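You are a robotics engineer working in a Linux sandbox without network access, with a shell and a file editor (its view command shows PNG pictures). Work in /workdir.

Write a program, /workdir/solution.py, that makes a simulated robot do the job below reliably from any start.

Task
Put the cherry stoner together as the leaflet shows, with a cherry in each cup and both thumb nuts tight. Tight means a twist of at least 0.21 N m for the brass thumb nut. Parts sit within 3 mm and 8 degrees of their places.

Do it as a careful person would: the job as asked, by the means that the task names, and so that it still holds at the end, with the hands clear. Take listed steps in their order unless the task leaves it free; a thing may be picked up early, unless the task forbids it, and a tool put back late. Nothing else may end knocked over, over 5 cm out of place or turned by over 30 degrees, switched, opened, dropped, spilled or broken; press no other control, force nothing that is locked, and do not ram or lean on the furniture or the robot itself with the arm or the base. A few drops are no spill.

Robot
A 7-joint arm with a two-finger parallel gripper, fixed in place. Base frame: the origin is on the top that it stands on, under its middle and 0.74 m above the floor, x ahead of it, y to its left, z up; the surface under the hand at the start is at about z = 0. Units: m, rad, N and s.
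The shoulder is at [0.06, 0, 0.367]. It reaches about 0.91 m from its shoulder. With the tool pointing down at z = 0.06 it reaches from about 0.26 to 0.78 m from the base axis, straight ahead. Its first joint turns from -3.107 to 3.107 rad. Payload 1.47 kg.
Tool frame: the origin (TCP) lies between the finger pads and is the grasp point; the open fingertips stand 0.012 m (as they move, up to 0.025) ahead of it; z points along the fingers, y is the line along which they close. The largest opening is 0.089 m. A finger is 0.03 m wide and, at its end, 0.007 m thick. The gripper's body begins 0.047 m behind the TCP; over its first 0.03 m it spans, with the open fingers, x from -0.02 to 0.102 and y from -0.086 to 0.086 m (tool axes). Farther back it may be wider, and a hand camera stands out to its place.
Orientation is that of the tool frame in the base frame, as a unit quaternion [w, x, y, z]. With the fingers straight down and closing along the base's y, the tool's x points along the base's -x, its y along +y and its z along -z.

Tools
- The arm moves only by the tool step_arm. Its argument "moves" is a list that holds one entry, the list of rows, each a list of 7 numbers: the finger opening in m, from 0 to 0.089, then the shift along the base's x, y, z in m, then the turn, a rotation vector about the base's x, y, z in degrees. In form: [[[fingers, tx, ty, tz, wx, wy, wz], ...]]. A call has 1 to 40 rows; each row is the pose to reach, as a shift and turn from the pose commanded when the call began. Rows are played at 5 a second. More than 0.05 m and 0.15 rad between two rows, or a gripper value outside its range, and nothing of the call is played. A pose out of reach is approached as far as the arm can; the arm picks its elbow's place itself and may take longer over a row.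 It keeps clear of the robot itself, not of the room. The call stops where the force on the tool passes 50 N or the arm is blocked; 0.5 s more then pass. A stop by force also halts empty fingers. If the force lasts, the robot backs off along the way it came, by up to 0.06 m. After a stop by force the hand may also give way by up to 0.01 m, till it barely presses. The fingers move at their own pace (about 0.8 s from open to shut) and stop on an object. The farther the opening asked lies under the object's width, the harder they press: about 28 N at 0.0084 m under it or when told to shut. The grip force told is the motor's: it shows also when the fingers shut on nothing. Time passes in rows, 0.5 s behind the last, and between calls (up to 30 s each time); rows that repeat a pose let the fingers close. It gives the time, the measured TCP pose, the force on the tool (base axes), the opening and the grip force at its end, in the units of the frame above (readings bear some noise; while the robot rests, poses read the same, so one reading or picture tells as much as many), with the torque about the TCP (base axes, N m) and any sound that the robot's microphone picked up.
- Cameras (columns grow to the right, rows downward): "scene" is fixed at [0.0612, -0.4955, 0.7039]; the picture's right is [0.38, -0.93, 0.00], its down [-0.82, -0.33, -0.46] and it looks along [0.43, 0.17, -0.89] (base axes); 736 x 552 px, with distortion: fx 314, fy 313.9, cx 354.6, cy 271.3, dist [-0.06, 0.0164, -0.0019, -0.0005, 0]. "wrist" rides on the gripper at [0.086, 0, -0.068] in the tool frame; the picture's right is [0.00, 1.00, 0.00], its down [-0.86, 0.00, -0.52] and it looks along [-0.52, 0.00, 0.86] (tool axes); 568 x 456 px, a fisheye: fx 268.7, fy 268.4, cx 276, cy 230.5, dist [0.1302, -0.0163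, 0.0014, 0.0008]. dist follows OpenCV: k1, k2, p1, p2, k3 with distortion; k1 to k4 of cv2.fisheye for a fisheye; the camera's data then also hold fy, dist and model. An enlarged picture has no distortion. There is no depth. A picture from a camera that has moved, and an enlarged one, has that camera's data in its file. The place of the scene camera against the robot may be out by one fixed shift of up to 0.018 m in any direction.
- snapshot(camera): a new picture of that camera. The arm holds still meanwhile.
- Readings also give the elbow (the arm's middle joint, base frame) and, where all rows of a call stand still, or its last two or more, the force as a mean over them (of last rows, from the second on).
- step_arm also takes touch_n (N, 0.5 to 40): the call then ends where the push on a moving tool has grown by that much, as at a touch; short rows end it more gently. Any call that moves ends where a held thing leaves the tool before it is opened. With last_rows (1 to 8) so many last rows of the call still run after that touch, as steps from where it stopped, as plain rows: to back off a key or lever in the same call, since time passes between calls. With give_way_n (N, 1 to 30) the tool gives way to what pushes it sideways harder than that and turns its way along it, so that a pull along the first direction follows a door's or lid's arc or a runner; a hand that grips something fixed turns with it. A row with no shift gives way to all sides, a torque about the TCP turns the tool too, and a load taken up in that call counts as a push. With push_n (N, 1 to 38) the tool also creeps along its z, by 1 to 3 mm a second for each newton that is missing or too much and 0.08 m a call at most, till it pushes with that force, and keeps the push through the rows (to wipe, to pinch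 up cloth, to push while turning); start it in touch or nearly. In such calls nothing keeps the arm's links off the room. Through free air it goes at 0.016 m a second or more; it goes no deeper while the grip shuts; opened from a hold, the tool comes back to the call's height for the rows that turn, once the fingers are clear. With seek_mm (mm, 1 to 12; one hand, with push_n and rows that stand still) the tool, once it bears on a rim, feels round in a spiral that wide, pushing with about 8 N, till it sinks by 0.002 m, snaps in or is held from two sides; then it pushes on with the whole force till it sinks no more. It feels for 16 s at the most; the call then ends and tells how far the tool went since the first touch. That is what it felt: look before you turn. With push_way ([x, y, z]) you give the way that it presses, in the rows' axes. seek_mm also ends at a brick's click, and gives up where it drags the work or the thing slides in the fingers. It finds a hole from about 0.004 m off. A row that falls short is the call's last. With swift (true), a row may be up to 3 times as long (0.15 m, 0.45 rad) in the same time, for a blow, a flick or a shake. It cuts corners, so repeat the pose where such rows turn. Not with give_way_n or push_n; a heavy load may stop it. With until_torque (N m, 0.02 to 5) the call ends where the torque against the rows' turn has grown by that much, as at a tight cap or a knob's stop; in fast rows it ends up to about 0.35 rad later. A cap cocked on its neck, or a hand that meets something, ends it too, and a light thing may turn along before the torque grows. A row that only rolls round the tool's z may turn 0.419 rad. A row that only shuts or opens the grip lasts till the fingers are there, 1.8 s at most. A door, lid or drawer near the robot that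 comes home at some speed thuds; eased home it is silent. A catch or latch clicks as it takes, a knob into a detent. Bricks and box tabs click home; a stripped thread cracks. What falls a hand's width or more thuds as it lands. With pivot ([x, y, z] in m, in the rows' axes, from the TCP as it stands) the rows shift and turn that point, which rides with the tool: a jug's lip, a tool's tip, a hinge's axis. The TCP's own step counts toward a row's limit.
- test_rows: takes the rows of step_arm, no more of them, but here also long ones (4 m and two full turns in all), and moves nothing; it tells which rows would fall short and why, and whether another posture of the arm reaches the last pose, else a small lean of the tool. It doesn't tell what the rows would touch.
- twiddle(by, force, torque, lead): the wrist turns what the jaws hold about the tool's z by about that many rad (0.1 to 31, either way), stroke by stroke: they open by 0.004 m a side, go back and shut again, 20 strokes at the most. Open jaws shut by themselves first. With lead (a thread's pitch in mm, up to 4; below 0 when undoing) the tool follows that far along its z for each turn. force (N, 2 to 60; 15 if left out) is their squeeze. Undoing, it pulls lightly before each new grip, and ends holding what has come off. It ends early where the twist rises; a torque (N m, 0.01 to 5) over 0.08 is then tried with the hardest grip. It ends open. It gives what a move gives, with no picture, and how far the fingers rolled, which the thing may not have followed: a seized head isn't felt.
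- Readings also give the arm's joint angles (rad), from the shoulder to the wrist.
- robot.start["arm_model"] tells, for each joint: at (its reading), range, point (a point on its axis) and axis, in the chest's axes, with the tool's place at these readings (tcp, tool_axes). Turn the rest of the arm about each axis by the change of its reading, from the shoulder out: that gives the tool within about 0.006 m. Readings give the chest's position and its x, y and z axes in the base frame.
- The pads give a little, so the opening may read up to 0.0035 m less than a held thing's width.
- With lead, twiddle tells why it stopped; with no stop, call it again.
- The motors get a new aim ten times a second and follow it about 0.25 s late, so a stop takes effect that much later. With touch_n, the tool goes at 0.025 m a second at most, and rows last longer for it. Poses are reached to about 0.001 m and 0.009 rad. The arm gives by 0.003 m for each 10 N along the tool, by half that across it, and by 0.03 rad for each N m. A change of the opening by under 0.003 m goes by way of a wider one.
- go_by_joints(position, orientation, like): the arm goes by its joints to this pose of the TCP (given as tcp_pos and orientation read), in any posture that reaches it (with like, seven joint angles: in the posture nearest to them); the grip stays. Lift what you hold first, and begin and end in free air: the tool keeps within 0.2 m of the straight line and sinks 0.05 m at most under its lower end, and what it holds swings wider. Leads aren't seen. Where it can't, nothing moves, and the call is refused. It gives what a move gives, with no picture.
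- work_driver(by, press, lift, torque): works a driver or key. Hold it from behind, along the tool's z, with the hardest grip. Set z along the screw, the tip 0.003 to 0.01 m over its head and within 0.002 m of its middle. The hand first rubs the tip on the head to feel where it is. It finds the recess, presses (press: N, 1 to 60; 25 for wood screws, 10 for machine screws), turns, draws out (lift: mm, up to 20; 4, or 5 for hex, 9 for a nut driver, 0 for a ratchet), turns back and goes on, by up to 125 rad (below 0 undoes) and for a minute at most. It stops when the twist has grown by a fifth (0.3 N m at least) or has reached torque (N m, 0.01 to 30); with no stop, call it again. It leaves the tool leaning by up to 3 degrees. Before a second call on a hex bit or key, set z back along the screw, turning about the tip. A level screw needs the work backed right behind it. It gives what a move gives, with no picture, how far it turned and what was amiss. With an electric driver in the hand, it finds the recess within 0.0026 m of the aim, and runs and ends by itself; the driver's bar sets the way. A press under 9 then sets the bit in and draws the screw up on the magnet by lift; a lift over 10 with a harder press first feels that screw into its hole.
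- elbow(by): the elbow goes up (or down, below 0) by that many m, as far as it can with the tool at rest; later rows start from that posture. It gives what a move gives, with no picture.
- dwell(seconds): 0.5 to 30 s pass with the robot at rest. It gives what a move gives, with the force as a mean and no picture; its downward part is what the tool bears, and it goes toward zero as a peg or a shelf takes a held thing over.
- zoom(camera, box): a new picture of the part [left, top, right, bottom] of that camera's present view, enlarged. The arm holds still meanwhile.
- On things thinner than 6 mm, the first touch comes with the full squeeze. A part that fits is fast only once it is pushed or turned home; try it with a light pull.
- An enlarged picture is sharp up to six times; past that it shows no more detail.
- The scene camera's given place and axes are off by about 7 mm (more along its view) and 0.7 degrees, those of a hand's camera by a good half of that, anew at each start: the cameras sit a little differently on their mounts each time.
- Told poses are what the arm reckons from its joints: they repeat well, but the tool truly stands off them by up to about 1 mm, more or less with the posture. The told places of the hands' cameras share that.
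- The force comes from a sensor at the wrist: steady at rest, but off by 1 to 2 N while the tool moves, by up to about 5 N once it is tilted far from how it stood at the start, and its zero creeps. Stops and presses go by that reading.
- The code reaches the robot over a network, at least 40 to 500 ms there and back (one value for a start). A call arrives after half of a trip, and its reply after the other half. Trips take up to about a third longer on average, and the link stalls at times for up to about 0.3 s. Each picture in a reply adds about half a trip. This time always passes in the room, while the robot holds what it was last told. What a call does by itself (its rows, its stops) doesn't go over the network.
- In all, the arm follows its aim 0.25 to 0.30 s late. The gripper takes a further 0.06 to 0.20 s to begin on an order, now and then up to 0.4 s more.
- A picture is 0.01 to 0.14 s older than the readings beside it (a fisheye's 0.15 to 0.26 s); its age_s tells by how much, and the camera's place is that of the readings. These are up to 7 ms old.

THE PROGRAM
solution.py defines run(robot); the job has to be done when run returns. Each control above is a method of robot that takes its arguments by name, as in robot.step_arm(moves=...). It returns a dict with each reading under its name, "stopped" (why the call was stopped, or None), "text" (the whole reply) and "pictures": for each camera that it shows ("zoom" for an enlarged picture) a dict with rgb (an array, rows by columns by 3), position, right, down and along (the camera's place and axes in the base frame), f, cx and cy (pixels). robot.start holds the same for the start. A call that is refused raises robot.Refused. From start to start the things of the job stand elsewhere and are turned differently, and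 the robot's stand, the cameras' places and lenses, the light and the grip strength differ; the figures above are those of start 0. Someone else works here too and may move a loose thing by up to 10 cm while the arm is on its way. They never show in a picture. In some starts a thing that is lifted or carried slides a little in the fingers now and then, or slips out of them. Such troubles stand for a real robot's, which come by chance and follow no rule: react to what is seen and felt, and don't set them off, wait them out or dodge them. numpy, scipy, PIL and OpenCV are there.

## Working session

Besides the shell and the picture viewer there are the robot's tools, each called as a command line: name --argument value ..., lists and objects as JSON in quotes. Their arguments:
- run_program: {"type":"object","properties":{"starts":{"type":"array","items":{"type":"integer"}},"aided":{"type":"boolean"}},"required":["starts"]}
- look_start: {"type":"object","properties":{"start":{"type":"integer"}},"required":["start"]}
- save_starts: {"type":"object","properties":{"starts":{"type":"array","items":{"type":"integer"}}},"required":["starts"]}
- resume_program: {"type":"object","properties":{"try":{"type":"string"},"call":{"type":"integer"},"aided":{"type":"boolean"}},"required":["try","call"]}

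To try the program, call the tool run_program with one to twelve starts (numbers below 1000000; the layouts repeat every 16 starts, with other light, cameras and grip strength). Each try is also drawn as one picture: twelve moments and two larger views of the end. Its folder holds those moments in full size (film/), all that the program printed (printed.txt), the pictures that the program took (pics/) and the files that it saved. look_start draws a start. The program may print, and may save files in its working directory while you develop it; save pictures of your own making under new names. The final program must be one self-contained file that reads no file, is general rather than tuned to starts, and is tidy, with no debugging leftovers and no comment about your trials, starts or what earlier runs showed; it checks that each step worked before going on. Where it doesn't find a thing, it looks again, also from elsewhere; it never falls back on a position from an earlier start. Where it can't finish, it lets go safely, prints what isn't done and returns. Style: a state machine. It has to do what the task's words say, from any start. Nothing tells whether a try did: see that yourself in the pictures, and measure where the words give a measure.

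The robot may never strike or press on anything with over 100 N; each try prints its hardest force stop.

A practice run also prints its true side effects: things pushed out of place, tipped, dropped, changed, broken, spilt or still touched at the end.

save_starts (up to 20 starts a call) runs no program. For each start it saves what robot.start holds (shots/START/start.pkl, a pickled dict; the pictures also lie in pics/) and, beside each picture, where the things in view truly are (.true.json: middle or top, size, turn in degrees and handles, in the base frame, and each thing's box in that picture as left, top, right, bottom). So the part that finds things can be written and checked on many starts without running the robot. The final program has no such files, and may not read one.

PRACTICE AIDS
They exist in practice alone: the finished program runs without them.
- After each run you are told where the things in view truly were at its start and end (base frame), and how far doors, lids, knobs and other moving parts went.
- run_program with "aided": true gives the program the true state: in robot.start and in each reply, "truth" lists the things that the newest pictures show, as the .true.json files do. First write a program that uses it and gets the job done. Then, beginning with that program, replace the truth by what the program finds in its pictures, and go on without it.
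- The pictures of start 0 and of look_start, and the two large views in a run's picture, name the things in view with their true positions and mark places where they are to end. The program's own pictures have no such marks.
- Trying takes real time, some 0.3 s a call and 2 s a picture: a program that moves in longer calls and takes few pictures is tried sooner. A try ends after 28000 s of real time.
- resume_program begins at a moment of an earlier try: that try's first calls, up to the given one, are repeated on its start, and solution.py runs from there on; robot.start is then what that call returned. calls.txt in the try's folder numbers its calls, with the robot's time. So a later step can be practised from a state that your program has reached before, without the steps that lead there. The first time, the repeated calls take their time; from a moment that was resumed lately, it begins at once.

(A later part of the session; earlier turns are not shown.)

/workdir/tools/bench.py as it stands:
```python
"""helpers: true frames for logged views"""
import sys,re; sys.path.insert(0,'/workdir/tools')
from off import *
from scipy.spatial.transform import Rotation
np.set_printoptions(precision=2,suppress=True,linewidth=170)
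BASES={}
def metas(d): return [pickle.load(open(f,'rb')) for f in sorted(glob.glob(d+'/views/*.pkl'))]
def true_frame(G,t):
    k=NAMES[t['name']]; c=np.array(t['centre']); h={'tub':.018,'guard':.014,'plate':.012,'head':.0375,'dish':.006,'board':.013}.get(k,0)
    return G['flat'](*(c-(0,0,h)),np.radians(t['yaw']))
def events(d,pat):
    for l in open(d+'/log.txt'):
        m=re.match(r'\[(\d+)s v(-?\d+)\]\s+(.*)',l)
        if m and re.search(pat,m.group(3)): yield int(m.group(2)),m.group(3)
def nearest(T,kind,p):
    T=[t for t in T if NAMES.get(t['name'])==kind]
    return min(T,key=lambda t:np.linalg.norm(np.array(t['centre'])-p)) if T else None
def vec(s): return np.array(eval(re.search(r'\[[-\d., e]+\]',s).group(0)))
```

```bash
cd /workdir && cat src/e_scene.py src/f_plan.py
```

```text
# ---------------------------------------------------------------- what is where

PARTS = {"plate": 1, "head": 1, "guard": 1, "cherry": 6, "tub": 1, "nut": 2, "spring": 2}
LEAST_SHARE = {"base": 0.4, "plate": 0.52, "head": 0.55, "tub": 0.55, "guard": 0.6, "cherry": 0.33, "nut": 0.38,
               "spring": 0.38, "board": 0.72, "dish": 0.55}
REST_HEIGHT = {"cherry": 10 * MM, "nut": 7.5 * MM, "spring": 24.9 * MM}
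VOXEL = 8 * MM


def aimed(target, yaw, slant, reach):
    """A tool pose whose camera looks at the target from reach away, slanting towards yaw."""
    tool = tool_at((0, 0, 0), yaw, slant + 0.2)
    eye = target - reach * np.array([np.sin(slant) * np.cos(yaw), np.sin(slant) * np.sin(yaw), -np.cos(slant)])
    return pose(eye - apply(tool, Camera.PLACE)) @ tool


def overlooking(target, reach, sideways, turn=0.0):
    """A comfortable tool pose for a look at the target from above."""
    radius = np.hypot(*(target - SHOULDER)[:2])
    slant = np.arcsin(np.clip((radius - np.clip(radius + 0.03, 0.33, 1.0 - reach)) / reach, -0.7, 0.7))
    shift = sideways * np.cross(unit((target - SHOULDER) * (1, 1, 0)), UP)
    return pose(shift) @ aimed(target, bearing_of(target) + turn, slant, reach)


def is_lying(thing):
    return thing.kind == "spring" and abs(thing.frame[2, 2]) < 0.7


def at_rest(thing, others):
    """The frame at which the thing rests level on what lies under its middle."""
    rest, yaw, floor = flat(0, 0, REST_HEIGHT.get(thing.kind, 0)), yaw_of(thing.frame), 0.0
    if is_lying(thing):
        rest, yaw = LYING, np.arctan2(thing.frame[1, 2], thing.frame[0, 2])
    for other in others:
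        spot = apply(inverse(other.frame), thing.position)[:2]
        for low, high in other.shape.boxes:
            top = other.position[2] + high[2]
            if np.all((low[:2] < spot) & (spot < high[:2])) and top < max(13 * MM, thing.position[2] - rest[2, 3] + 7 * MM):
                floor = max(floor, top)
    return flat(*thing.position[:2], floor, yaw) @ rest


def spread_of(thing, slack, level):
    """How far a thing's six coordinates may be off; a level thing keeps its height and lean."""
    size = np.linalg.norm(np.ptp(thing.shape.bounds, axis=0)) / 2
    lean = 0 if level or thing.kind == "cherry" else 0.2 if thing.kind == "nut" else 0.4 * slack / size
    spin = slack / size if thing.kind in OUTLINES or is_lying(thing) else 0
    return np.array([slack, slack, 0 if level else slack, lean, lean, spin])


def best_fit(thing, starts, views, others, slack, level):
    """Fits the thing from each of the frames; returns the largest share of edges that fit, and its frame."""
    fits = []
    for start in starts:
        trial = Thing(thing.kind, start)
        search_edges(trial, views, spread_of(trial, slack, level), others, rounds=6)
        fits.append((fit_edges(trial, views, spread_of(trial, slack, level), others), trial.frame))
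    return max(fits, key=lambda fit: fit[0])


def settle(thing, views, others, slack):
    """Fits a thing that lies about slack from its frame, at rest unless it clearly is not; returns the share."""
    share, frame = best_fit(thing, [at_rest(thing, others)], views, others, slack, True)
    if thing.kind in PARTS and share < 0.85:
        free_share, free = best_fit(thing, [thing.frame, frame], views, others, slack, False)
        tipped = abs(free[:3, 2] @ frame[:3, 2]) < (0.98 if thing.kind in REST_HEIGHT else 0.999)
        if free_share > share + 0.08 and (tipped or abs(free[2, 3] - frame[2, 3]) > 4.5 * MM):
            share, frame = free_share, free
    thing.frame = frame
    return share


class Scene:
    """The things on the table, as far as the camera has seen them."""

    def __init__(self, arm):
        self.arm, self.base = arm, None
        self.fixed, self.loose, self.placed = [Thing("stand", np.eye(4))], [], []
        self.surface, self.clutter = np.zeros((0, 3)), np.zeros((0, 3))

    def others(self, thing, within=0.3):
        return [other for other in self.fixed + self.loose + self.placed
                if other is not thing and distance(other.frame, thing.frame) < within]

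    def missing(self, kind):
        return PARTS.get(kind, 1) - sum(thing.kind == kind for thing in self.fixed + self.loose + self.placed)

    def floor_at(self, points):
        """The height of what the camera saw lowest near each point; infinite where it saw nothing."""
        nearby = cKDTree(self.surface[:, :2]).query_ball_point(np.asarray(points)[:, :2], 0.025)
        return np.array([np.percentile(self.surface[near, 2], 20) if len(near) > 6 else np.inf for near in nearby])

    def map_surface(self, pairs):
        """Keeps the small cubes in which the stereo pairs found a surface."""
        cubes = [np.round(self.surface / VOXEL).astype(int)]
        for pair in pairs:
            points = stereo_points(*pair)
            points = points[(np.abs(points[:, 2] - 0.15) < 0.17) & (np.linalg.norm(points[:, :2], axis=1) < 1.1)]
            keys, counts = np.unique(np.round(points / VOXEL + 200).astype(int) @ (400 ** 2, 400, 1), return_counts=True)
            cubes.append(np.transpose(np.unravel_index(keys[counts >= 12], (400,) * 3)) - 200)
        self.surface = np.unique(np.vstack(cubes), axis=0) * VOXEL
        self.clutter = self.surface[self.surface[:, 2] > 0.02]

    def tidy_clutter(self):
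        """Drops from the clutter what the known things explain, and stray specks."""
        points = self.clutter[np.hypot(*(self.clutter - SHOULDER)[:, :2].T) > 0.13]
        known = np.vstack([thing.cloud for thing in self.fixed + self.loose + self.placed])
        points = points[cKDTree(known * (1, 1, 0.6)).query(points * (1, 1, 0.6))[0] > 0.018]
        if len(points):
            cells = np.round((points - points.min(0)) / VOXEL).astype(int)
            grid = np.zeros(cells.max(0) + 1, bool)
            grid[tuple(cells.T)] = True
            labels = ndimage.label(grid, np.ones((3, 3, 3)))[0][tuple(cells.T)]
            points = points[np.bincount(labels)[labels] >= 25]
        self.clutter = points

    def on_posts(self, thing):
        """Whether a post goes through the thing."""
        holes = {"plate": (POST_X * MM, 0, 0), "head": (POST_X * MM, 0, 0.037), "spring": (0, 0, 0), "nut": (0, 0, 0)}
        if thing.kind not in holes or abs(thing.frame[2, 2]) < 0.9:
            return False
        x, y, z = apply(inverse(self.base.frame) @ thing.frame, holes[thing.kind])
        return np.hypot(abs(x) - POST_X * MM, y) < 5 * MM and z - REST_HEIGHT.get(thing.kind, 0) < (POST_TOP - 2) * MM

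    def fits_in(self, thing):
        """Whether a thing could be there: on a post, or resting on the table or on another thing and inside none."""
        cloud, others = thing.cloud, self.others(thing)
        gap = min([cloud[:, 2].min() + 4 * MM] + [other.gap_to(cloud) for other in others if other.kind != "stand"])
        rests = -3 * MM < gap < 9 * MM or self.on_posts(thing)
        return rests and all(distance(other.frame, thing.frame) > 8 * MM for other in others if other.kind != "base")

    def is_open(self, thing):
        """Whether the thing's rough place is neither taken nor under the clutter."""
        foot = thing.position[None] + 2 * MM * UP
        if thing.kind in OUTLINES:
            return self.floor_at(foot)[0] < 0.06 and all(other.gap_to(foot) > 0 for other in self.others(thing))
        return self.floor_at(foot)[0] < (0.022 if distance(thing.frame, self.base.frame) > 0.17 else 0.2)

    def identify(self, chart, kinds):
        """Looks on the chart for the missing things of these kinds."""
        for kind in kinds:
            found = []
            for merit, frame in candidates(chart, kind) if self.missing(kind) else ():
                thing = Thing(kind, frame)
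                if merit < 0.33 or sum(score > merit + 0.75 for score, _ in found) >= self.missing(kind):
                    break
                views = [view for view in chart.views if view.shows(thing.position[None])[0]]
                if views and self.is_open(thing) and all(distance(frame, other.frame) > 0.015 for _, other in found):
                    views.sort(key=lambda view: unit(thing.position - view.eye)[2])
                    share = settle(thing, views[:6], self.others(thing), 3 * MM)
                    DEBUG.log('  cand', kind, merit, share, thing.position, lean_of(thing.frame), self.fits_in(thing))  #D
                    if share >= LEAST_SHARE[kind] and self.fits_in(thing):
                        found.append((merit + share, thing))
            for _, thing in sorted(found, key=lambda entry: -entry[0]):
                if self.missing(kind) and self.fits_in(thing):
                    (self.loose if kind in PARTS else self.fixed).append(thing)
                    DEBUG.log('found', kind, thing.position, DEBUG.error(thing))  #D

    def survey(self, wide):
        """Takes stereo pairs over the work area and looks for whatever is missing."""
        arm, views, ahead = self.arm, [], bearing_of(self.base.position)
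        inner, outer = ((0.45, -0.1, -0.65, -1.2), (-1.15, -0.72, -0.3, 0.07, 0.44))
        if wide:
            inner, outer = (1.1, 0.7, 0.2, -0.4, -0.95, -1.5, -1.9), (-1.5, -0.95, -0.5, -0.1, 0.27, 0.65, 1.0)
        for radius, slant, turns, way in ((0.29, -0.08, inner, 1), (0.64, 0.21, outer, -1)):
            for turn in turns:
                near = 0.1 * (way < 0 and turn < -0.6)
                station = aimed(around(radius - near, ahead + turn, 0), ahead + turn, slant, 0.49)
                for side in SIDES:
                    self.move_to(station @ pose((0, side * way * 0.025, 0)))
                    views.append(arm.picture((126, 0, 426, 300)))
        if not len(self.surface):
            arm.camera.table_colour = np.median(np.concatenate([view.image[::4, ::4].reshape(-1, 3) for view in views]), 0)
        self.map_surface(zip(views[::2], views[1::2]))
        self.identify(Chart(views, around(0.22, ahead, 0), 0.66), ("dish", "board", *PARTS))
        self.tidy_clutter()

    def search_near(self, place):
        """Looks from several sides round a place for the missing things."""
        views, place = [], place * (1, 1, 0)
        for sideways in (-0.11, 0.11):
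            for outward in (-0.06, 0.06)[::int(np.sign(sideways))]:
                target = place + outward * unit((place - SHOULDER) * (1, 1, 0))
                self.move_to(overlooking(target, 0.38, sideways))
                views.append(self.arm.picture_of(place[None], 0.19))
        for things in (self.fixed, self.loose):
            things[:] = [thing for thing in things if thing.kind in ("stand", "base")
                         or np.linalg.norm((thing.position - place)[:2]) > 0.15 or self.refit(thing, views)]
        self.identify(Chart(views, place, 0.25), ("dish", "board", *PARTS))
        self.tidy_clutter()

    def refit(self, thing, views):
        """Measures a known thing anew; tells whether the pictures show it."""
        trials = [Thing(thing.kind, thing.frame)]
        shares = [settle(trials[0], views, self.others(thing), 2.5 * MM)]
        if thing.kind in OUTLINES and shares[0] < 0.75:
            trials += [Thing(thing.kind, frame) for _, frame in candidates(Chart(views, thing.position, 0.17), thing.kind)[:2]]
            shares += [settle(trial, views, self.others(thing), 3 * MM) - 0.05 for trial in trials[1:]]
        if max(shares) >= LEAST_SHARE[thing.kind]:
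            thing.frame = trials[np.argmax(shares)].frame
        DEBUG.log('  fit', thing.kind, np.array(shares), thing.position, DEBUG.error(thing))  #D
        return max(shares) >= LEAST_SHARE[thing.kind]

    def sits(self, thing, goal, views):
        """Whether the pictures show the part seated at goal; if they show it otherwise, its frame is set to that."""
        others, starts = self.others(Thing(thing.kind, goal)), [goal, raised(goal, 6 * MM)]
        others = [other for other in others if other is not thing]
        if thing.kind in OUTLINES:
            length, width, _ = thing.shape.bounds[1]
            tips = [(side * 3.4 * MM / width, 0, 0) for side in SIDES] + [(0, side * 3.4 * MM / length, 0) for side in SIDES]
            starts += [goal @ pose((0, 0, 3.4 * MM), tip) for tip in tips]
        seated = best_fit(thing, [goal], views, others, MM, True)
        free = best_fit(thing, starts, views, others, 1.5 * MM, False)
        if max(seated[0], free[0]) < 0.68 and thing.kind in OUTLINES:
            starts = [start @ flat(x * 5 * MM, y * 5 * MM) for start in starts for x in SIDES for y in SIDES]
            free = best_fit(thing, [free[1]] + starts, views, others, 3 * MM, False)
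        share, frame = free if free[0] > seated[0] + 0.1 else seated
        shift, lean = frame[:3, 3] - goal[:3, 3], np.arccos(min(1, abs(frame[2, 2])))
        rise = abs(shift[2]) + (lean * thing.shape.bounds[1, 1] if thing.kind in OUTLINES else 0)
        if thing.kind == "cherry":
            right = np.hypot(*shift[:2]) < 4 * MM and rise < 6 * MM
        else:
            right = np.hypot(*shift[:2]) < 2.6 * MM and rise < 3.2 * MM and lean < (0.06 if thing.kind in OUTLINES else 0.2)
        shown = share >= 0.8 * LEAST_SHARE[thing.kind]
        thing.frame = frame if shown else goal
        DEBUG.log('  sits', thing.kind, shown and right, 'seated', seated[0], 'free', free[0], (free[1] - goal)[:3, 3] * 1000, np.degrees(lean_of(free[1])), DEBUG.error(thing))  #D
        return shown and right

    def look_at(self, points):
        """Two close pictures of some points, from either side."""
        views, middle = [], (points.min(0) + points.max(0)) / 2
        stations = [overlooking(middle * (1, 1, 0.6), 0.33, sideways) for sideways in (-0.1, 0.1)]
        for station in sorted(stations, key=lambda station: distance(station, self.arm.tool)):
            self.move_to(station)
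            views.append(self.arm.picture_of(points, 0.025))
        return views

    def move_to(self, goal, held=None):
        """Takes the hand, and what it holds, to a free pose."""
        for leg in Room(self, held).route(self.arm.tool, goal, self.arm.opening):
            self.arm.travel(leg)


# ---------------------------------------------------------------- grips and paths

# finger openings (mm): on the way in, as read when holding, asked for to hold, on letting go
FINGERS = {"tub": (24, 2.7, 0, 12), "guard": (24, 2.7, 0, 7.5), "plate": (32, 23, 0, 32), "head": (74, 58, 30, 70),
           "nut": (42, 30, 18, 40), "spring": (28, 15, 9, 24), "cherry": (31, 22, 20.3, 30)}
PAD = 15.5 * MM
TOUCHING = 0.8 * MM
SQUARE_GRIP = ("nut", "tub", "guard")


def fingers(kind):
    return np.array(FINGERS[kind]) * MM


class Held:
    """A thing in the hand, with its pose in the tool frame and the tracing of its edges."""

    def __init__(self, thing, hold, tracing=None):
        self.thing, self.hold, self.tracing, self.slides = thing, hold, tracing, 0

    @property
    def upright(self):
        """The pose in the tool frame by which the thing is put down; a cherry has no up of its own."""
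        return pose(self.hold[:3, 3], (np.pi, 0, 0)) if self.thing.kind == "cherry" else self.hold


def grips(thing):
    """Tool poses that hold the thing, each with a cost."""
    frame, all_round = thing.frame, np.arange(24) * np.pi / 12
    if thing.kind in ("tub", "guard"):
        z, sinks = (30, (16,)) if thing.kind == "tub" else (23, (10,))
        spots = [((x, 42.7 * side, z), (0, np.pi), abs(x) / 20) for x in (-41, -22, 0, 22, 41) for side in SIDES]
        spots += [((62.7 * side, y, z), (np.pi / 2, -np.pi / 2), 0.8 + abs(y) / 20) for y in (-21, 0, 21) for side in SIDES]
        pitches = (0, 12, -12, 24, -24, 36, -36, 48)
    elif thing.kind == "plate":
        spots, sinks, pitches = [((0, 0, 10), (np.pi / 2, -np.pi / 2), 0)], (3,), (0,)
    elif thing.kind == "head":
        spots, sinks, pitches = [((0, 0, 40), (0, np.pi), 0)], (12, 7), (0, 12, -12, 24, -24)
    elif is_lying(thing):
        frame = flat(*thing.position, np.arctan2(frame[1, 2], frame[0, 2]))
        spots = [((x, 0, 0), (0, np.pi), 0.3 * (x == 0)) for x in (-13, 0, 13)]
        sinks, pitches = (5.5,), (0, 20, -20, 45, 55)
    else:
        z, sinks = {"spring": (15, (11,)), "nut": (2.5, (7.5, 4.5)), "cherry": (0, (7, 4.5))}[thing.kind]
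        up = UP if thing.kind == "cherry" else frame[:3, 2] * np.sign(frame[2, 2])
        heading = np.arctan2(up[1], up[0]) if up[2] < 0.995 else bearing_of(thing.position)
        frame = pose(thing.position, turn_between(UP, up)) @ flat(0, 0, 0, heading)
        spots, pitches = [((0, 0, z), all_round, 0)], (0, 15, -15, 25, -25, 35, -35)
    ahead = tip_ahead(fingers(thing.kind)[1])
    for (spot, yaws, cost), pitch, sink in itertools.product(spots, np.radians(pitches), np.array(sinks) * MM):
        inset = min(PAD, sink / (2 * abs(np.sin(pitch)) + 1e-9))
        depth = (sink - inset * abs(np.sin(pitch))) / np.cos(pitch)
        for yaw in yaws:
            tool = tool_at(np.array(spot) * MM, yaw, pitch) @ pose((np.sign(pitch) * (PAD - inset), 0, depth - ahead))
            yield frame @ tool, cost + 2 * abs(pitch) + 150 * (max(sinks) * MM - sink)


def placings(held, frame):
    """(frame, tool pose) pairs that put the held thing at a frame, in every way that its symmetry allows."""
    kind, back = held.thing.kind, inverse(held.upright)
    yaws = (0, np.pi) if kind in OUTLINES else np.arange(24) * np.pi / 12
    frames = [frame @ flat(0, 0, 0, yaw) @ pose(turn=(flip, 0, 0))
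              for yaw in yaws for flip in ((0, np.pi) if kind == "spring" else (0,))]
    return [(frame, frame @ back) for frame in frames if (frame @ back)[2, 2] < -0.6]


def backed(tool, length):
    return tool @ pose((0, 0, -length))


class Room:
    """The obstacles for the hand and what it holds."""

    def __init__(self, scene, held=None, without=()):
        self.scene, self.held = scene, held
        things = scene.fixed + scene.loose + scene.placed
        self.known = np.vstack([thing.cloud for thing in things if thing not in without and not (held and thing is held.thing)])

    def _near(self, shape, frames, most):
        """The least gap between a shape at these frames and the obstacles; clutter counts as a little larger."""
        corners = np.array([apply(frame, list(itertools.product(*shape.bounds.T))) for frame in frames])
        floor = min(apply(frame, shape.cloud)[:, 2].min() for frame in frames)
        low, high = corners.min((0, 1)) - most, corners.max((0, 1)) + most
        gap = most if floor > 0.5 * MM else floor - 0.5 * MM
        for points, swell in ((self.known, 0), (self.scene.clutter, VOXEL)):
            points = points[np.all((points > low - swell) & (points < high + swell), 1)]
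            points = points[points[:, 2] > floor - max(swell, TOUCHING, 0.5 * (most - 0.008))]
            for frame in frames if len(points) else ():
                gap = min(gap, shape.gap_to(apply(inverse(frame), points), most + swell) - swell)
                if gap < -4 * MM:
                    return gap
        return gap

    def hand_gap(self, path, opening, most=0.008):
        return self._near(hand_shape(opening), path, most)

    def load_gap(self, path, most=0.008):
        return self._near(self.held.thing.shape, [tool @ self.held.hold for tool in path], most) if self.held else most

    def route(self, start, goal, opening):
        """Legs between two free poses: up, round the shoulder and down, no higher than is needed."""
        for height in np.arange(min(start[2, 3], goal[2, 3]), 0.42, 0.015):
            over_start, over_goal = (raised(tool, max(0, height - tool[2, 3])) for tool in (start, goal))
            across = [over_start] + arc(over_start, over_goal, 0.015)
            if self.hand_gap(across, opening, 0.03) > 0.014 and self.load_gap(across, 0.03) > 0.016:
                break
        stride = 0.025 if self.held else 0.04
        legs = [(line, start, over_start), (arc, over_start, over_goal), (line, over_goal, goal)]
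        return [way(a, b, stride) for way, a, b in legs if not np.allclose(a, b)]

    def way_out(self, tool, opening):
        """Poses that take the hand and its load clear of what stands round them."""
        sideways = [reach * np.array([np.cos(k * np.pi / 6), np.sin(k * np.pi / 6), 0])
                    for reach in (0.025, 0.05, 0.08) for k in range(12)]
        ways = [[raised(tool, 0.05)], [backed(tool, 0.07)]]
        ways += [[raised(tool, 0.003), pose(shift) @ raised(tool, 0.003), pose(shift) @ raised(tool, 0.05)] for shift in sideways]
        least = [min(gap, 2 * MM) - 1.2 * MM for gap in (self.hand_gap([tool], opening), self.load_gap([tool]))]
        for way in ways:
            path = [step for a, b in zip([tool] + way, way) for step in line(a, b, 0.006)]
            path += line(way[-1], raised(way[-1], 0.04), 0.01)
            if self.hand_gap(path, opening) >= least[0] and self.load_gap(path) >= least[1]:
                return way
        return ways[0]

    def approach_cost(self, tool, opening, back=None):
        """The cost of coming to a pose, along the fingers or straight down, from the free space above."""
        start = backed(tool, back) if back else tool
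        gap = self.hand_gap([tool], opening)
        if gap > TOUCHING:
            gap = min(gap, self.hand_gap(line(tool, start, 0.02) + line(start, raised(start, 0.1), 0.025), opening))
        return np.inf if gap <= TOUCHING else ((0.008 - gap) / 0.005) ** 2

    def ranked(self, options, cost_of, most):
        """The cheapest few of (least cost, option) pairs, as (cost, option); dearer ones are not worked out."""
        best = []
        for least, option in sorted((entry for entry in options if np.isfinite(entry[0])), key=lambda entry: entry[0]):
            if len(best) >= most and least >= best[most - 1][0]:
                break
            cost = least + cost_of(option)
            if np.isfinite(cost):
                best = sorted(best + [(cost, option)], key=lambda entry: entry[0])
        return best[:most]

    def best_placings(self, held, frames, most):
        """The best frames, among these and their symmetric twins, for putting the held thing down, with their costs."""
        opening, back = fingers(held.thing.kind)[3], inverse(held.upright)
        options = [(strain(tool) + 2 * (1 + tool[2, 2]), twin) for frame in frames for twin, tool in placings(held, frame)]
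        return self.ranked(options, lambda twin: self.approach_cost(twin @ back, opening), most)

    def best_grips(self, thing, frame=None, most=12):
        """The best tool poses for picking the thing up; with a frame, only those that can also put it there."""
        known = {}

        def onward(tool):
            hold = inverse(tool) @ thing.frame
            if frame is None or thing.kind == "cherry":
                return 0
            if thing.kind in SQUARE_GRIP and (hold[2, 2] > -0.997 or lean_of(thing.frame) > 0.15):
                return np.inf
            key = tuple(np.round(np.r_[hold[:3, 3] * 100, hold[:3, 2]], 2) + 0.0) + (thing.kind in OUTLINES and round(hold[0, 0]),)
            if key not in known:
                known[key] = min([cost for cost, _ in self.best_placings(Held(thing, hold), [frame], 1)] + [np.inf])
            return known[key]

        def cost_of(tool):
            cost = onward(tool)
            if cost == np.inf or self.hand_gap([tool], fingers(thing.kind)[1]) <= TOUCHING:
                return np.inf
            return cost + self.approach_cost(tool, fingers(thing.kind)[0], 0.06)

        return [tool for _, tool in self.ranked([(cost + strain(tool), tool) for tool, cost in grips(thing)], cost_of, most)]

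    def free_spots(self, thing):
        """Frames, the best first, at which the thing can rest on open table away from the base."""
        scene, ahead = self.scene, bearing_of(self.scene.base.position)
        obstacles, clutter = cKDTree(np.vstack([self.known, scene.clutter])[:, :2]), cKDTree(scene.clutter[:, :2])
        rest = LYING if is_lying(thing) else flat(0, 0, REST_HEIGHT.get(thing.kind, 0))
        low, high = np.sort(apply(rest, thing.shape.bounds), 0)
        footprint = np.array([(x, y, 0) for x in np.linspace(low[0], high[0], 7) for y in np.linspace(low[1], high[1], 3)])
        options = []
        for radius, turn, yaw in itertools.product(np.arange(0.3, 0.63, 0.03), np.arange(-1.4, 1.3, 0.06), (0, np.pi / 2)):
            frame = flat(*around(radius, ahead + turn, 0), yaw_of(scene.base.frame) + yaw)
            room = obstacles.query(apply(frame, footprint)[:, :2], distance_upper_bound=0.1)[0].min()
            if room > 0.025:
                cramped = 8 * max(0.1 - room, 0) + 4 * max(0.25 - clutter.query(frame[:2, 3])[0], 0)
                options.append((distance(frame, thing.frame) + cramped, frame))
        for _, frame in sorted(options, key=lambda entry: entry[0]):
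            surround = apply(frame, footprint + 0.045 * np.sign(footprint.round(3)))
            if scene.base.gap_to(surround) > 0.01 and np.all(scene.floor_at(surround) < 0.03):
                yield frame @ rest
```

```bash
cd /workdir && cat > tools/build.py <<'EOF'
"""build.py [final] [parts=abcd] [resume=DIR:CALL] [extra files]: concatenates src into solution.py"""
import sys,glob,base64,zlib
args=sys.argv[1:]; final='final' in args; parts=[a[6:] for a in args if a.startswith('parts=')]
files=[f for f in sorted(glob.glob('/workdir/src/*.py')) if not parts or f.split('/')[-1][0] in parts[0]]+[a for a in args if a.endswith('.py')]
text=''.join(open(f).read() for f in files)
for a in args:
    if a.startswith('resume='):
        d,c=a[7:].split(':'); f=sorted(glob.glob(f'/workdir/runs/{d}*/states/{int(c):04d}_*.pkl'))[-1]; print(f)
        text+='RESUME = "'+base64.b64encode(zlib.compress(open(f,'rb').read(),9)).decode()+'"  #D\n'
if final: text=''.join(l for l in text.splitlines(True) if not l.rstrip().endswith('#D'))
compile(text,'s','exec'); open('/workdir/solution.py','w').write(text); print(len(text.splitlines()),'lines',len(text),'bytes')
EOF
python tools/build.py && (python -m pyflakes solution.py 2>&1 | head -20); cat tools/p_off.py; cat /tmp/s4.py; cat /tmp/k1.py; ls /tmp/sc*.pkl
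```

```text
1775 lines 94130 bytes
python3.13: No module named pyflakes
"""Offline dry run of the planner on the saved surveys."""
import sys,time,os; sys.path.insert(0,'/workdir/tools')
from off import *
G=load('a','b','c','d','e','f','g','y'); globals().update({k:v for k,v in G.items() if not k.startswith('__')})
DEBUG.log=lambda *a: None
for n in eval(sys.argv[1]):
    f=f'/tmp/sc{n}.pkl'
    if not os.path.exists(f):
        cam,V,T,b,s,ch=survey2(G,f'runs/019_start{n}'); S=Scene(None); S.base=b; S.fixed.append(b); S.map_surface(zip(V[::2],V[1::2]))
        S.identify(Chart(V,(0.4,-.1),0.6),['dish','board',*PARTS]); S.tidy_clutter()
        pickle.dump((S.surface,S.clutter,[(t.kind,t.frame) for t in S.fixed+S.loose]),open(f,'wb'))
    su,cl,L=pickle.load(open(f,'rb')); S=Scene(None); S.surface,S.clutter=su,cl; S.fixed=[]
    for k,fr in L:
        t=Thing(k,fr); low=t.cloud[:,2].min()
        if k in OUTLINES: t.frame=flat(*t.position[:2],0,yaw_of(fr))
        elif k=='cherry': t.frame[2,3]=.014
        elif low<.005: t.frame=raised(fr,-low)
        (S.loose if k in PARTS else S.fixed).append(t)
    S.base=[t for t in S.fixed if t.kind=='base'][0]
    A=Assembly.__new__(Assembly); A.scene=S; out=[]; t0=time.time()
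    def aside(t):
        R=Room(S,without=[t]); g=R.best_grips(t,None)
        if not g: out.append(f'!!NOGRIP {t.kind}'); return
        h=Held(t,inverse(g[0])@t.frame); R=Room(S,h); fr=next(R.free_spots(t)); c,tg=R.best_placings(h,[fr],1)[0]; t.frame=tg; out.append(f'aside:{t.kind}(p{np.degrees(np.arccos(min(1,-g[0][2,2]))):.0f})->{np.round(tg[:2,3],2)}')
    for t in list(S.loose):
        if A.crowds_base(t): aside(t)
    for slot in leaflet_steps():
        goal=A.frame_of(slot); t=min([t for t in S.loose if t.kind==slot.kind],key=lambda t:distance(t.frame,goal)); R=Room(S,without=[t]); g=R.best_grips(t,raised(goal,slot.release))
        if len(sys.argv)>2 and t.kind==sys.argv[2]:
            V=[(c+strain(x),R.hand_gap([x],fingers(t.kind)[0]),R.approach_cost(x,fingers(t.kind)[0],.06)) for x,c in grips(t) if strain(x)<9]; print(t.position.round(3),' '.join(f'{a:.1f}/{b*1e3:.0f}/{c:.1f}' for a,b,c in V[::2]))
        if not g: aside(t); g=R.best_grips(t,raised(goal,slot.release))
        if not g: out.append(f'!!FAIL {t.kind}')
        else:
            h=Held(t,inverse(g[0])@t.frame); R2=Room(S,h); P=R2.best_placings(h,[raised(goal,slot.release)],1)
            if not P: out.append(f'!!NOPLACE {t.kind}')
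            else:
                seat=P[0][1]@inverse(h.upright); w=R2.way_out(g[0],fingers(t.kind)[1]); legs=R2.route(w[-1],raised(seat,slot.hover),fingers(t.kind)[1])
                out.append(f"{t.kind[:2]}:p{np.degrees(np.arccos(min(1,-g[0][2,2]))):.0f}g{R.hand_gap([g[0]],fingers(t.kind)[0])*1e3:.0f}/{R2.hand_gap([seat],fingers(t.kind)[3])*1e3:.0f}h{max(l[-1][2,3] for l in legs)*100:.0f}"+('S' if len(w)>1 else ''))
        S.loose.remove(t); S.placed.append(t); t.frame=goal
    print(n,f'{time.time()-t0:.0f}s',' '.join(out))
exec(open('/tmp/s2.py').read().split('for d in')[0].replace("load('a','b','c')","load('a','b','c','d','e','y')"))
ims=[]
for n in eval(sys.argv[1]):
    cam,V,T,b,s,ch=survey2(G,f'runs/019_start{n}'); t0=time.time()
    G['DEBUG'].last_truth=T; L=[]; G['DEBUG'].log=lambda *a: L.append(' '.join(str(np.round(x,3).tolist() if isinstance(x,(float,np.ndarray)) else x) for x in a))
    S=G['Scene'](None); S.base=b; S.fixed.append(b); S.map_surface(zip(V[::2],V[1::2]))
    S.identify(G['Chart'](V,(0.4,-.1),0.6),['dish','board',*G['PARTS']]); S.tidy_clutter()
    print(n,f'{time.time()-t0:.0f}s',{k:S.missing(k) for k in ['dish','board',*G['PARTS']] if S.missing(k)},len(S.clutter))
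    print('\n'.join(l for l in L if len(sys.argv)>2 or l.startswith('found') and (lambda e: not e or max(map(abs,eval(e[0][3:].split(']')[0]+']')))>9)([l[l.index('ERR'):]] if 'ERR' in l else [])))
    im=np.zeros((480,480,3),np.uint8); px=lambda p:(int((p[0]+.2)*400),int((.5-p[1])*400))
    for p in S.surface[np.abs(S.surface[:,2])<.012]: cv2.circle(im,px(p),1,(60,60,60),-1)
    for t in S.fixed+S.loose:
        for p in t.cloud[::3]: cv2.circle(im,px(p),0,(0,200,0),-1)
    for p in S.clutter[np.argsort(S.clutter[:,2])]: cv2.circle(im,px(p),1,(255-int(p[2]*700),80,int(min(255,p[2]*1200))),-1)
    ims.append(im)
montage(ims,4,'viz/a.png')
import sys; sys.path.insert(0,'/workdir/tools')
from bench import *
G=load('a','b','c','d','e','y'); globals().update({k:v for k,v in G.items() if not k.startswith('__')})
import re
DEBUG.log=lambda *a: print(*[np.round(x,2).tolist() if isinstance(x,(float,np.ndarray)) else x for x in a])
PL={'tub':10,'plate':46,'guard':52,'head':83.5,'spring':94.9,'nut':135,'cherry':62.5}
for s,b in ((12,(.44,-.175)),(2,(.44,-.175)),(0,(.44,-.225)),(5,(.44,-.225))):
    d=f'runs/020_start{s}'; cam,V,T=new_views(G,d,range(2,9)); cam.error=np.zeros(6); [v.refresh() for v in V]; base=Thing('base',flat(*b,0,0))
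    fit_edges(base,V,(0.01,0.01,0.0002,0,0,0.05),reaches=(16,12,8,6,4,3,2,2),calibrate=True); err=cam.error.copy()
    S=Scene(None); S.base=base; S.fixed.append(base); last=None; nc=0
    for n,l in events(d,r'^fit|^sits'):
        k=l.split()[1]
        if l.startswith('fit'): last=vec(l); continue
        loc=apply(inverse(base.frame),last)*1e3
        xy=(0,0) if k in OUTLINES else min(CUPS,key=lambda c:np.hypot(*(loc[:2]-c))) if k=='cherry' else (88*np.sign(loc[0]),0)
        goal=base.frame@pose(np.r_[xy,PL[k]]*MM); nc+=k=='cherry'
        S.placed=[t for t in S.placed if not(t.kind==k and distance(t.frame,goal)<.005)]
        if k!='cherry' or nc in(1,6):
            _,W,DEBUG.last_truth=new_views(G,d,[n-1,n],cam); cam.error=err; [w.refresh() for w in W]; t=nearest(DEBUG.last_truth,k,goal[:3,3])
            print(s,n,'true',((true_frame(G,t)-goal)[:3,3]*1e3).round(0),t['tilt'],end=''); DEBUG.last_truth=[]; S.sits(Thing(k,goal),goal,W)
        S.placed.append(Thing(k,goal))
/tmp/sc32.pkl
/tmp/sc33.pkl
/tmp/sc34.pkl
/tmp/sc35.pkl
/tmp/sc36.pkl
/tmp/sc37.pkl
/tmp/sc38.pkl
/tmp/sc39.pkl
```

```bash
cd /workdir && cat > tools/names.py <<'EOF'
"""undefined / unused names in solution.py"""
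import ast,builtins,re,collections
src=open('/workdir/solution.py').read(); t=ast.parse(src)
defined=set(dir(builtins)); used=collections.Counter(); attrs=collections.Counter(); defs=[]
for n in ast.walk(t):
    if isinstance(n,(ast.FunctionDef,ast.ClassDef)): defined.add(n.name); defs.append(n.name)
    elif isinstance(n,ast.Name):
        if isinstance(n.ctx,ast.Load): used[n.id]+=1
        else: defined.add(n.id); defs.append(n.id)
    elif isinstance(n,ast.arg): defined.add(n.arg); defs.append(n.arg)
    elif isinstance(n,ast.alias): defined.add((n.asname or n.name).split('.')[0]); defs.append((n.asname or n.name).split('.')[0])
    elif isinstance(n,ast.ExceptHandler) and n.name: defined.add(n.name)
    elif isinstance(n,ast.Attribute):
        if isinstance(n.ctx,ast.Load): attrs[n.attr]+=1
        else: defs.append(n.attr)
print('undefined',sorted(set(used)-defined)); print('unused',sorted({d for d in defs if not used[d] and not attrs[d] and not d.startswith('_')}))
selfattrs={n.attr for n in ast.walk(t) if isinstance(n,ast.Attribute) and isinstance(n.value,ast.Name) and n.value.id in('self','arm','scene','thing','held','slot','room','view')}
print('unknown attrs',sorted(selfattrs-set(defs)))
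print('long lines',[i+1 for i,l in enumerate(src.splitlines()) if len(l)>125 and not l.endswith('#D')])
EOF
python tools/names.py; rm /tmp/sc*.pkl; (timeout 550 python tools/p_off.py "(32,33,34,35)" > /tmp/o1.txt 2>&1 &  timeout 550 python tools/p_off.py "(36,37,38,39)" > /tmp/o2.txt 2>&1; wait); cat /tmp/o1.txt /tmp/o2.txt
```

```text
undefined ['RESUME']
unused ['last_truth', 'persistent_id', 'persistent_load', 'rgb', 'sys', 'time', 'truth', 'wrap']
unknown attrs []
long lines [633, 1071, 1194, 1233, 1277, 1487, 1600, 1675]
32 8s aside:nut(p15)->[ 0.42 -0.05] tu:p0g8/8h21 pl:p0g8/8h19 ch:p0g4/8h19 ch:p0g1/8h19 ch:p0g8/8h17 ch:p0g7/3h19 ch:p0g4/8h13 ch:p0g2/3h19 aside:guard(p36)->[ 0.68 -0.08] gu:p0g8/1h19 sp:p0g8/7h21 sp:p45g5/8h22 he:p0g8/8h17 nu:p0g8/8h18 aside:nut(p25)->[ 0.36 -0.04] nu:p0g8/8h18
33 9s aside:spring(p0)->[0.28 0.21] tu:p0g8/8h21 pl:p0g8/8h19 ch:p25g4/8h19 ch:p0g4/8h19 ch:p0g7/8h19 ch:p0g8/3h19 ch:p0g1/8h13 ch:p0g3/3h13 gu:p0g8/1h19 sp:p45g6/8h20 sp:p15g8/8h21 he:p0g8/8h17 nu:p0g8/8h18 nu:p0g8/8h18
34 6s aside:head(p0)->[0.42 0.01] tu:p0g8/8h21 pl:p0g8/8h19 ch:p0g2/8h19 ch:p0g4/8h19 ch:p15g6/8h19 ch:p0g8/3h19 ch:p25g3/8h15 ch:p0g4/3h13 aside:guard(p36)->[ 0.69 -0.02] gu:p0g8/1h19 sp:p0g8/7h22 sp:p0g8/7h21 he:p0g8/8h17 nu:p0g5/8h18 nu:p0g8/8h18
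35 8s aside:nut(p25)->[ 0.42 -0.05] aside:spring(p0)->[ 0.54 -0.04] tu:p0g8/8h21 pl:p0g8/8h19 ch:p0g2/8h19 ch:p0g4/8h19 ch:p0g6/8h19 ch:p0g8/3h19 ch:p25g4/8h16 ch:p0g3/3h14 aside:guard(p36)->[ 0.68 -0.08] gu:p0g8/1h19 sp:p45g8/8h22 sp:p15g8/8h21 he:p24g7/8h18 nu:p0g8/8h18 nu:p0g8/8h21
36 7s aside:nut(p5)->[ 0.39 -0.04] tu:p0g8/8h21 pl:p0g8/8h19 ch:p0g4/8h19 ch:p0g2/8h19 ch:p0g8/8h17 ch:p0g7/3h19 ch:p0g3/8h13 ch:p0g1/3h19 gu:p0g8/1h19 sp:p0g8/7h21 sp:p0g8/7h21 he:p0g8/8h17 nu:p0g8/8h18 nu:p0g6/8h18
37 9s tu:p0g8/8h21 pl:p0g8/8h19 ch:p25g4/8h19 ch:p0g4/8h19 ch:p0g7/8h19 ch:p0g8/3h19 ch:p25g4/8h18 ch:p0g3/3h19 aside:guard(p36)->[ 0.68 -0.08] gu:p0g8/1h19 sp:p15g8/8h21 sp:p0g8/7h22 he:p0g8/8h17 nu:p0g8/8h18 nu:p0g8/8h18
38 5s aside:head(p0)->[0.35 0.31] tu:p0g8/8h21 pl:p0g8/8h19 ch:p0g4/8h19 ch:p0g4/8h19 ch:p0g7/8h14 ch:p0g8/3h19 ch:p0g4/8h13 ch:p0g3/3h14 aside:guard(p36)->[0.54 0.4 ] gu:p0g8/1h19 sp:p0g8/7h21 sp:p0g8/7h22 he:p0g8/8h17 aside:nut(p15)->[0.34 0.27] nu:p0g8/8h18 nu:p0g8/8h18
39 9s aside:head(p0)->[0.35 0.08] tu:p0g8/8h21 pl:p0g8/8h19 ch:p0g2/8h19 ch:p0g4/8h19 ch:p0g6/8h17 ch:p0g7/3h14 ch:p25g4/8h13 ch:p0g3/3h13 aside:guard(p36)->[ 0.69 -0.02] gu:p0g8/1h19 sp:p0g8/7h21 sp:p15g8/8h21 he:p0g8/8h17 nu:p0g8/8h18 nu:p0g8/8h18
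```

run_program --starts '[48,49,51,52,56,62]' --aided true

```text
start 48: the program ran to its end; ended at 1139 s after 873 calls; force stops 0; side effects: none; picture: runs/021_start48/film.png
truly, at the start (base frame, m): white stone tub middle [0.625, -0.074, 0.018], turned 167.0 degrees; white cup plate middle [0.584, -0.38, 0.012], turned 176.0 degrees; ripe cherry middle [0.23, -0.217, 0.014], turned -148.0 degrees; ripe cherry middle [0.187, -0.244, 0.014], turned -81.0 degrees; ripe cherry middle [0.145, -0.27, 0.014], turned -14.0 degrees; ripe cherry middle [0.206, -0.171, 0.014], turned 53.0 degrees; ripe cherry middle [0.16, -0.197, 0.014], turned 120.0 degrees; ripe cherry middle [0.115, -0.225, 0.014], turned -173.0 degrees; clear splash guard middle [0.772, -0.411, 0.014], turned -175.0 degrees; red punch head middle [0.316, -0.387, 0.038], turned 175.0 degrees; coil spring middle [0.103, -0.468, 0.007], turned 9.0 degrees; coil spring middle [0.151, -0.491, 0.025], turned 150.0 degrees; brass thumb nut middle [0.481, -0.222, 0.018], turned 123.0 degrees; brass thumb nut middle [0.13, -0.161, 0.008], turned 20.0 degrees
truly, at the end (base frame, m): white stone tub middle [0.44, -0.225, 0.028], turned -180.0 degrees; white cup plate middle [0.441, -0.225, 0.058], turned 180.0 degrees; ripe cherry middle [0.403, -0.245, 0.062], turned 159.0 degrees; ripe cherry middle [0.44, -0.246, 0.062], turned -23.0 degrees; ripe cherry middle [0.479, -0.246, 0.062], turned 20.0 degrees; ripe cherry middle [0.403, -0.205, 0.062], turned 178.0 degrees; ripe cherry middle [0.441, -0.206, 0.062], turned 158.0 degrees; ripe cherry middle [0.479, -0.206, 0.063], turned 128.0 degrees; clear splash guard middle [0.441, -0.226, 0.066], turned 180.0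 degrees; red punch head middle [0.316, -0.387, 0.038], turned 175.0 degrees; coil spring middle [0.103, -0.468, 0.007], turned 9.0 degrees; coil spring middle [0.352, -0.224, 0.095], turned -147.0 degrees; brass thumb nut middle [0.505, 0.074, 0.008], turned 153.0 degrees; peg board middle [0.083, -0.388, 0.013], turned -172.0 degrees; cherry glaze bottle middle [-0.005, -0.29, 0.064], turned -172.0 degrees; shallow cherry dish middle [0.174, -0.221, 0.006], turned -149.0 degrees
Stopped, since there is no way to grip the spring. Not done: spring, head, nut, nut

start 49: the program ran to its end; ended at 5770 s after 4155 calls; force stops 0; side effects: cs cherry3 broken; cs cherry4 broken; picture: runs/021_start49/film.png
truly, at the start (base frame, m): white stone tub middle [0.552, 0.302, 0.018], turned -69.0 degrees; white cup plate middle [0.621, 0.082, 0.012], turned 33.0 degrees; ripe cherry middle [0.336, -0.068, 0.014], turned -135.0 degrees; ripe cherry middle [0.301, -0.105, 0.014], turned -68.0 degrees; ripe cherry middle [0.266, -0.14, 0.014], turned -1.0 degrees; ripe cherry middle [0.302, -0.029, 0.014], turned 66.0 degrees; ripe cherry middle [0.264, -0.065, 0.014], turned 133.0 degrees; ripe cherry middle [0.227, -0.103, 0.014], turned -160.0 degrees; clear splash guard middle [0.786, 0.2, 0.014], turned -128.0 degrees; red punch head middle [0.442, -0.087, 0.038], turned -139.0 degrees; coil spring middle [0.464, -0.177, 0.025], turned 170.0 degrees; coil spring middle [0.469, 0.012, 0.007], turned -137.0 degrees; brass thumb nut middle [0.412, -0.277, 0.008], turned -61.0 degrees; brass thumb nut middle [0.255, 0.017, 0.008], turned -146.0 degrees; peg board middle [0.338, -0.228, 0.013], turned -135.0 degrees; cherry glaze bottle middle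 [0.166, -0.244, 0.064], turned -127.0 degrees
truly, at the end (base frame, m): white stone tub middle [0.435, 0.118, 0.028], turned -135.0 degrees; white cup plate middle [0.435, 0.116, 0.058], turned 45.0 degrees; ripe cherry middle [0.394, 0.104, 0.062], turned -57.0 degrees; ripe cherry middle [0.42, 0.13, 0.063], turned 8.0 degrees; ripe cherry middle [0.476, 0.129, 0.063], turned 99.0 degrees; ripe cherry middle [0.422, 0.076, 0.062], turned 44.0 degrees; ripe cherry middle [0.45, 0.103, 0.062], turned -169.0 degrees; ripe cherry middle [0.448, 0.158, 0.062], turned -155.0 degrees; clear splash guard middle [0.436, 0.117, 0.066], turned -134.0 degrees; red punch head middle [0.442, -0.087, 0.038], turned -139.0 degrees; coil spring middle [0.373, 0.053, 0.095], turned 134.0 degrees; coil spring middle [0.27, 0.2, 0.007], turned -45.0 degrees; brass thumb nut middle [0.412, -0.277, 0.008], turned -61.0 degrees; brass thumb nut middle [0.255, 0.017, 0.008], turned -146.0 degrees; shallow cherry dish middle [0.283, -0.085, 0.006], turned -135.0 degrees
Stopped, since there is no way to grip the spring. Not done: spring, head, nut, nut

start 51: the program ran to its end; ended at 1633 s after 1287 calls; force stops 0; side effects: none; picture: runs/021_start51/film.png
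truly, at the start (base frame, m): white stone tub middle [0.69, -0.198, 0.018], turned 85.0 degrees; white cup plate middle [0.544, -0.376, 0.012], turned -177.0 degrees; ripe cherry middle [0.2, -0.242, 0.014], turned 171.0 degrees; ripe cherry middle [0.149, -0.235, 0.014], turned -122.0 degrees; ripe cherry middle [0.1, -0.227, 0.014], turned -55.0 degrees; ripe cherry middle [0.21, -0.191, 0.014], turned 12.0 degrees; ripe cherry middle [0.159, -0.182, 0.014], turned 79.0 degrees; ripe cherry middle [0.107, -0.174, 0.014], turned 146.0 degrees; clear splash guard middle [0.747, -0.417, 0.014], turned -169.0 degrees; red punch head middle [0.315, -0.396, 0.038], turned -176.0 degrees; coil spring middle [0.004, -0.371, 0.025], turned 27.0 degrees; coil spring middle [0.379, -0.312, 0.007], turned 179.0 degrees; brass thumb nut middle [0.406, -0.204, 0.018], turned 144.0 degrees; brass thumb nut middle [0.086, -0.511, 0.008], turned 107.0 degrees; stoner leaflet middle [0.44, -0.554, 0.133], turned -177.0 degrees; shallow cherry dish middle [0.154, -0.209, 0.006], turned 171.0 degrees
truly, at the end (base frame, m): white stone tub middle [0.439, -0.225, 0.028], turned -180.0 degrees; white cup plate middle [0.44, -0.225, 0.058], turned 180.0 degrees; ripe cherry middle [0.401, -0.204, 0.062], turned -23.0 degrees; ripe cherry middle [0.44, -0.205, 0.063], turned -30.0 degrees; ripe cherry middle [0.478, -0.205, 0.062], turned 65.0 degrees; ripe cherry middle [0.402, -0.244, 0.063], turned -14.0 degrees; ripe cherry middle [0.44, -0.244, 0.063], turned 153.0 degrees; ripe cherry middle [0.479, -0.244, 0.063], turned -141.0 degrees; clear splash guard middle [0.44, -0.225, 0.066], turned 0.0 degrees; red punch head middle [0.315, -0.396, 0.038], turned -176.0 degrees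; coil spring middle [0.582, -0.279, 0.007], turned 70.0 degrees; coil spring middle [0.351, -0.225, 0.095], turned -112.0 degrees; brass thumb nut middle [0.418, -0.048, 0.008], turned -170.0 degrees; brass thumb nut middle [0.086, -0.511, 0.008], turned 107.0 degrees
Stopped, since there is no way to grip the spring. Not done: spring, head, nut, nut

start 52: the program ran to its end; ended at 1370 s after 992 calls; force stops 0; side effects: none; picture: runs/021_start52/film.png
truly, at the start (base frame, m): white stone tub middle [0.698, -0.077, 0.018], turned -146.0 degrees; white cup plate middle [0.549, -0.381, 0.012], turned 171.0 degrees; ripe cherry middle [0.208, -0.221, 0.014], turned -171.0 degrees; ripe cherry middle [0.158, -0.229, 0.014], turned -104.0 degrees; ripe cherry middle [0.108, -0.237, 0.014], turned -37.0 degrees; ripe cherry middle [0.203, -0.169, 0.014], turned 30.0 degrees; ripe cherry middle [0.151, -0.175, 0.014], turned 97.0 degrees; ripe cherry middle [0.099, -0.183, 0.014], turned 164.0 degrees; clear splash guard middle [0.726, -0.311, 0.014], turned 95.0 degrees; red punch head middle [0.315, -0.367, 0.038], turned -180.0 degrees; coil spring middle [0.085, -0.327, 0.025], turned -170.0 degrees; coil spring middle [0.416, -0.432, 0.025], turned 104.0 degrees; brass thumb nut middle [0.366, -0.292, 0.009], turned -22.0 degrees; brass thumb nut middle [0.235, -0.442, 0.008], turned 151.0 degrees; stoner leaflet middle [0.44, -0.579, 0.133], turned 180.0 degrees; shallow cherry dish middle [0.154, -0.202, 0.006], turned -172.0 degrees
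truly, at the end (base frame, m): white stone tub middle [0.441, -0.225, 0.028], turned 180.0 degrees; white cup plate middle [0.44, -0.226, 0.058], turned 180.0 degrees; ripe cherry middle [0.402, -0.245, 0.063], turned -81.0 degrees; ripe cherry middle [0.44, -0.246, 0.063], turned -32.0 degrees; ripe cherry middle [0.478, -0.246, 0.062], turned 21.0 degrees; ripe cherry middle [0.402, -0.206, 0.062], turned 17.0 degrees; ripe cherry middle [0.479, -0.205, 0.063], turned -162.0 degrees; clear splash guard middle [0.441, -0.226, 0.066], turned 0.0 degrees; red punch head middle [0.441, -0.225, 0.122], turned 180.0 degrees; coil spring middle [0.353, -0.225, 0.095], turned 122.0 degrees; brass thumb nut middle [0.366, -0.292, 0.009], turned -22.0 degrees; brass thumb nut middle [0.352, -0.225, 0.136], turned 112.0 degrees; chilli glaze bottle middle [-0.105, -0.24, 0.064], turned -175.0 degrees; apple glaze bottle middle [-0.1, -0.36, 0.064], turned 168.0 degrees; cherry glaze bottle middle [-0.005, -0.29, 0.064], turned -172.0 degrees; bottling leaflet middle [-0.315, -0.579, 0.133], turned 180.0 degrees
Stopped, since there is no way to grip the nut. Not done: nut, nut

start 56: the program ran to its end; ended at 1681 s after 904 calls; force stops 0; side effects: none; picture: runs/021_start56/film.png
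truly, at the start (base frame, m): white stone tub middle [0.725, -0.11, 0.018], turned -55.0 degrees; white cup plate middle [0.629, -0.385, 0.012], turned 7.0 degrees; ripe cherry middle [0.244, -0.211, 0.014], turned 153.0 degrees; ripe cherry middle [0.198, -0.19, 0.014], turned -140.0 degrees; ripe cherry middle [0.154, -0.167, 0.014], turned -73.0 degrees; ripe cherry middle [0.27, -0.167, 0.014], turned -6.0 degrees; ripe cherry middle [0.224, -0.142, 0.014], turned 61.0 degrees; ripe cherry middle [0.177, -0.118, 0.014], turned 128.0 degrees; clear splash guard middle [0.815, -0.36, 0.014], turned -70.0 degrees; red punch head middle [0.383, -0.355, 0.038], turned 154.0 degrees; coil spring middle [0.206, -0.472, 0.025], turned 3.0 degrees; coil spring middle [0.245, -0.503, 0.025], turned -67.0 degrees; brass thumb nut middle [0.154, -0.415, 0.01], turned 124.0 degrees; brass thumb nut middle [0.064, -0.412, 0.008], turned -155.0 degrees; shallow cherry dish middle [0.211, -0.166, 0.006], turned 153.0 degrees
truly, at the end (base frame, m): white stone tub middle [0.49, -0.224, 0.028], turned 0.0 degrees; white cup plate middle [0.491, -0.226, 0.058], turned 0.0 degrees; ripe cherry middle [0.452, -0.246, 0.062], turned -19.0 degrees; ripe cherry middle [0.491, -0.246, 0.062], turned 156.0 degrees; ripe cherry middle [0.53, -0.245, 0.063], turned 142.0 degrees; clear splash guard middle [0.491, -0.226, 0.066], turned 0.0 degrees; red punch head middle [0.49, -0.224, 0.121], turned 180.0 degrees; brass thumb nut middle [0.402, -0.225, 0.135], turned -114.0 degrees; brass thumb nut middle [0.578, -0.225, 0.135], turned -148.0 degrees; peg board middle [0.204, -0.362, 0.013], turned -168.0 degrees; stoner leaflet middle [0.49, -0.579, 0.133], turned 180.0 degrees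; shallow cherry dish middle [0.211, -0.166, 0.006], turned 153.0 degrees; cherry glaze bottle middle [0.045, -0.29, 0.064], turned -172.0 degrees
The stoner is put together and both nuts are tight.

start 62: the program ran to its end; ended at 1694 s after 878 calls; force stops 0; side effects: none; picture: runs/021_start62/film.png
truly, at the start (base frame, m): white stone tub middle [0.719, -0.228, 0.018], turned -132.0 degrees; white cup plate middle [0.542, -0.39, 0.012], turned -172.0 degrees; ripe cherry middle [0.226, -0.296, 0.014], turned 173.0 degrees; ripe cherry middle [0.175, -0.291, 0.014], turned -120.0 degrees; ripe cherry middle [0.126, -0.285, 0.014], turned -53.0 degrees; ripe cherry middle [0.235, -0.244, 0.014], turned 14.0 degrees; ripe cherry middle [0.183, -0.237, 0.014], turned 81.0 degrees; ripe cherry middle [0.131, -0.231, 0.014], turned 148.0 degrees; clear splash guard middle [0.751, -0.403, 0.014], turned -111.0 degrees; red punch head middle [0.31, -0.375, 0.038], turned 180.0 degrees; coil spring middle [0.385, -0.231, 0.035], turned 113.0 degrees; coil spring middle [0.319, -0.29, 0.025], turned -160.0 degrees; brass thumb nut middle [0.29, -0.448, 0.008], turned -149.0 degrees; brass thumb nut middle [0.251, -0.159, 0.008], turned -136.0 degrees; stoner leaflet middle [0.44, -0.579, 0.133], turned 180.0 degrees
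truly, at the end (base frame, m): white stone tub middle [0.44, -0.225, 0.028], turned 180.0 degrees; white cup plate middle [0.44, -0.226, 0.058], turned 180.0 degrees; ripe cherry middle [0.402, -0.205, 0.062], turned 127.0 degrees; ripe cherry middle [0.439, -0.206, 0.062], turned -78.0 degrees; ripe cherry middle [0.477, -0.206, 0.062], turned 24.0 degrees; ripe cherry middle [0.402, -0.246, 0.062], turned -7.0 degrees; ripe cherry middle [0.441, -0.246, 0.062], turned 160.0 degrees; ripe cherry middle [0.479, -0.245, 0.062], turned -156.0 degrees; clear splash guard middle [0.439, -0.226, 0.066], turned 180.0 degrees; red punch head middle [0.44, -0.224, 0.121], turned -180.0 degrees; coil spring middle [0.352, -0.226, 0.095], turned 118.0 degrees; brass thumb nut middle [0.528, -0.225, 0.135], turned -63.0 degrees; brass thumb nut middle [0.352, -0.225, 0.135], turned -119.0 degrees; shallow cherry dish middle [0.179, -0.264, 0.006], turned 173.0 degrees
The stoner is put together and both nuts are tight.
```

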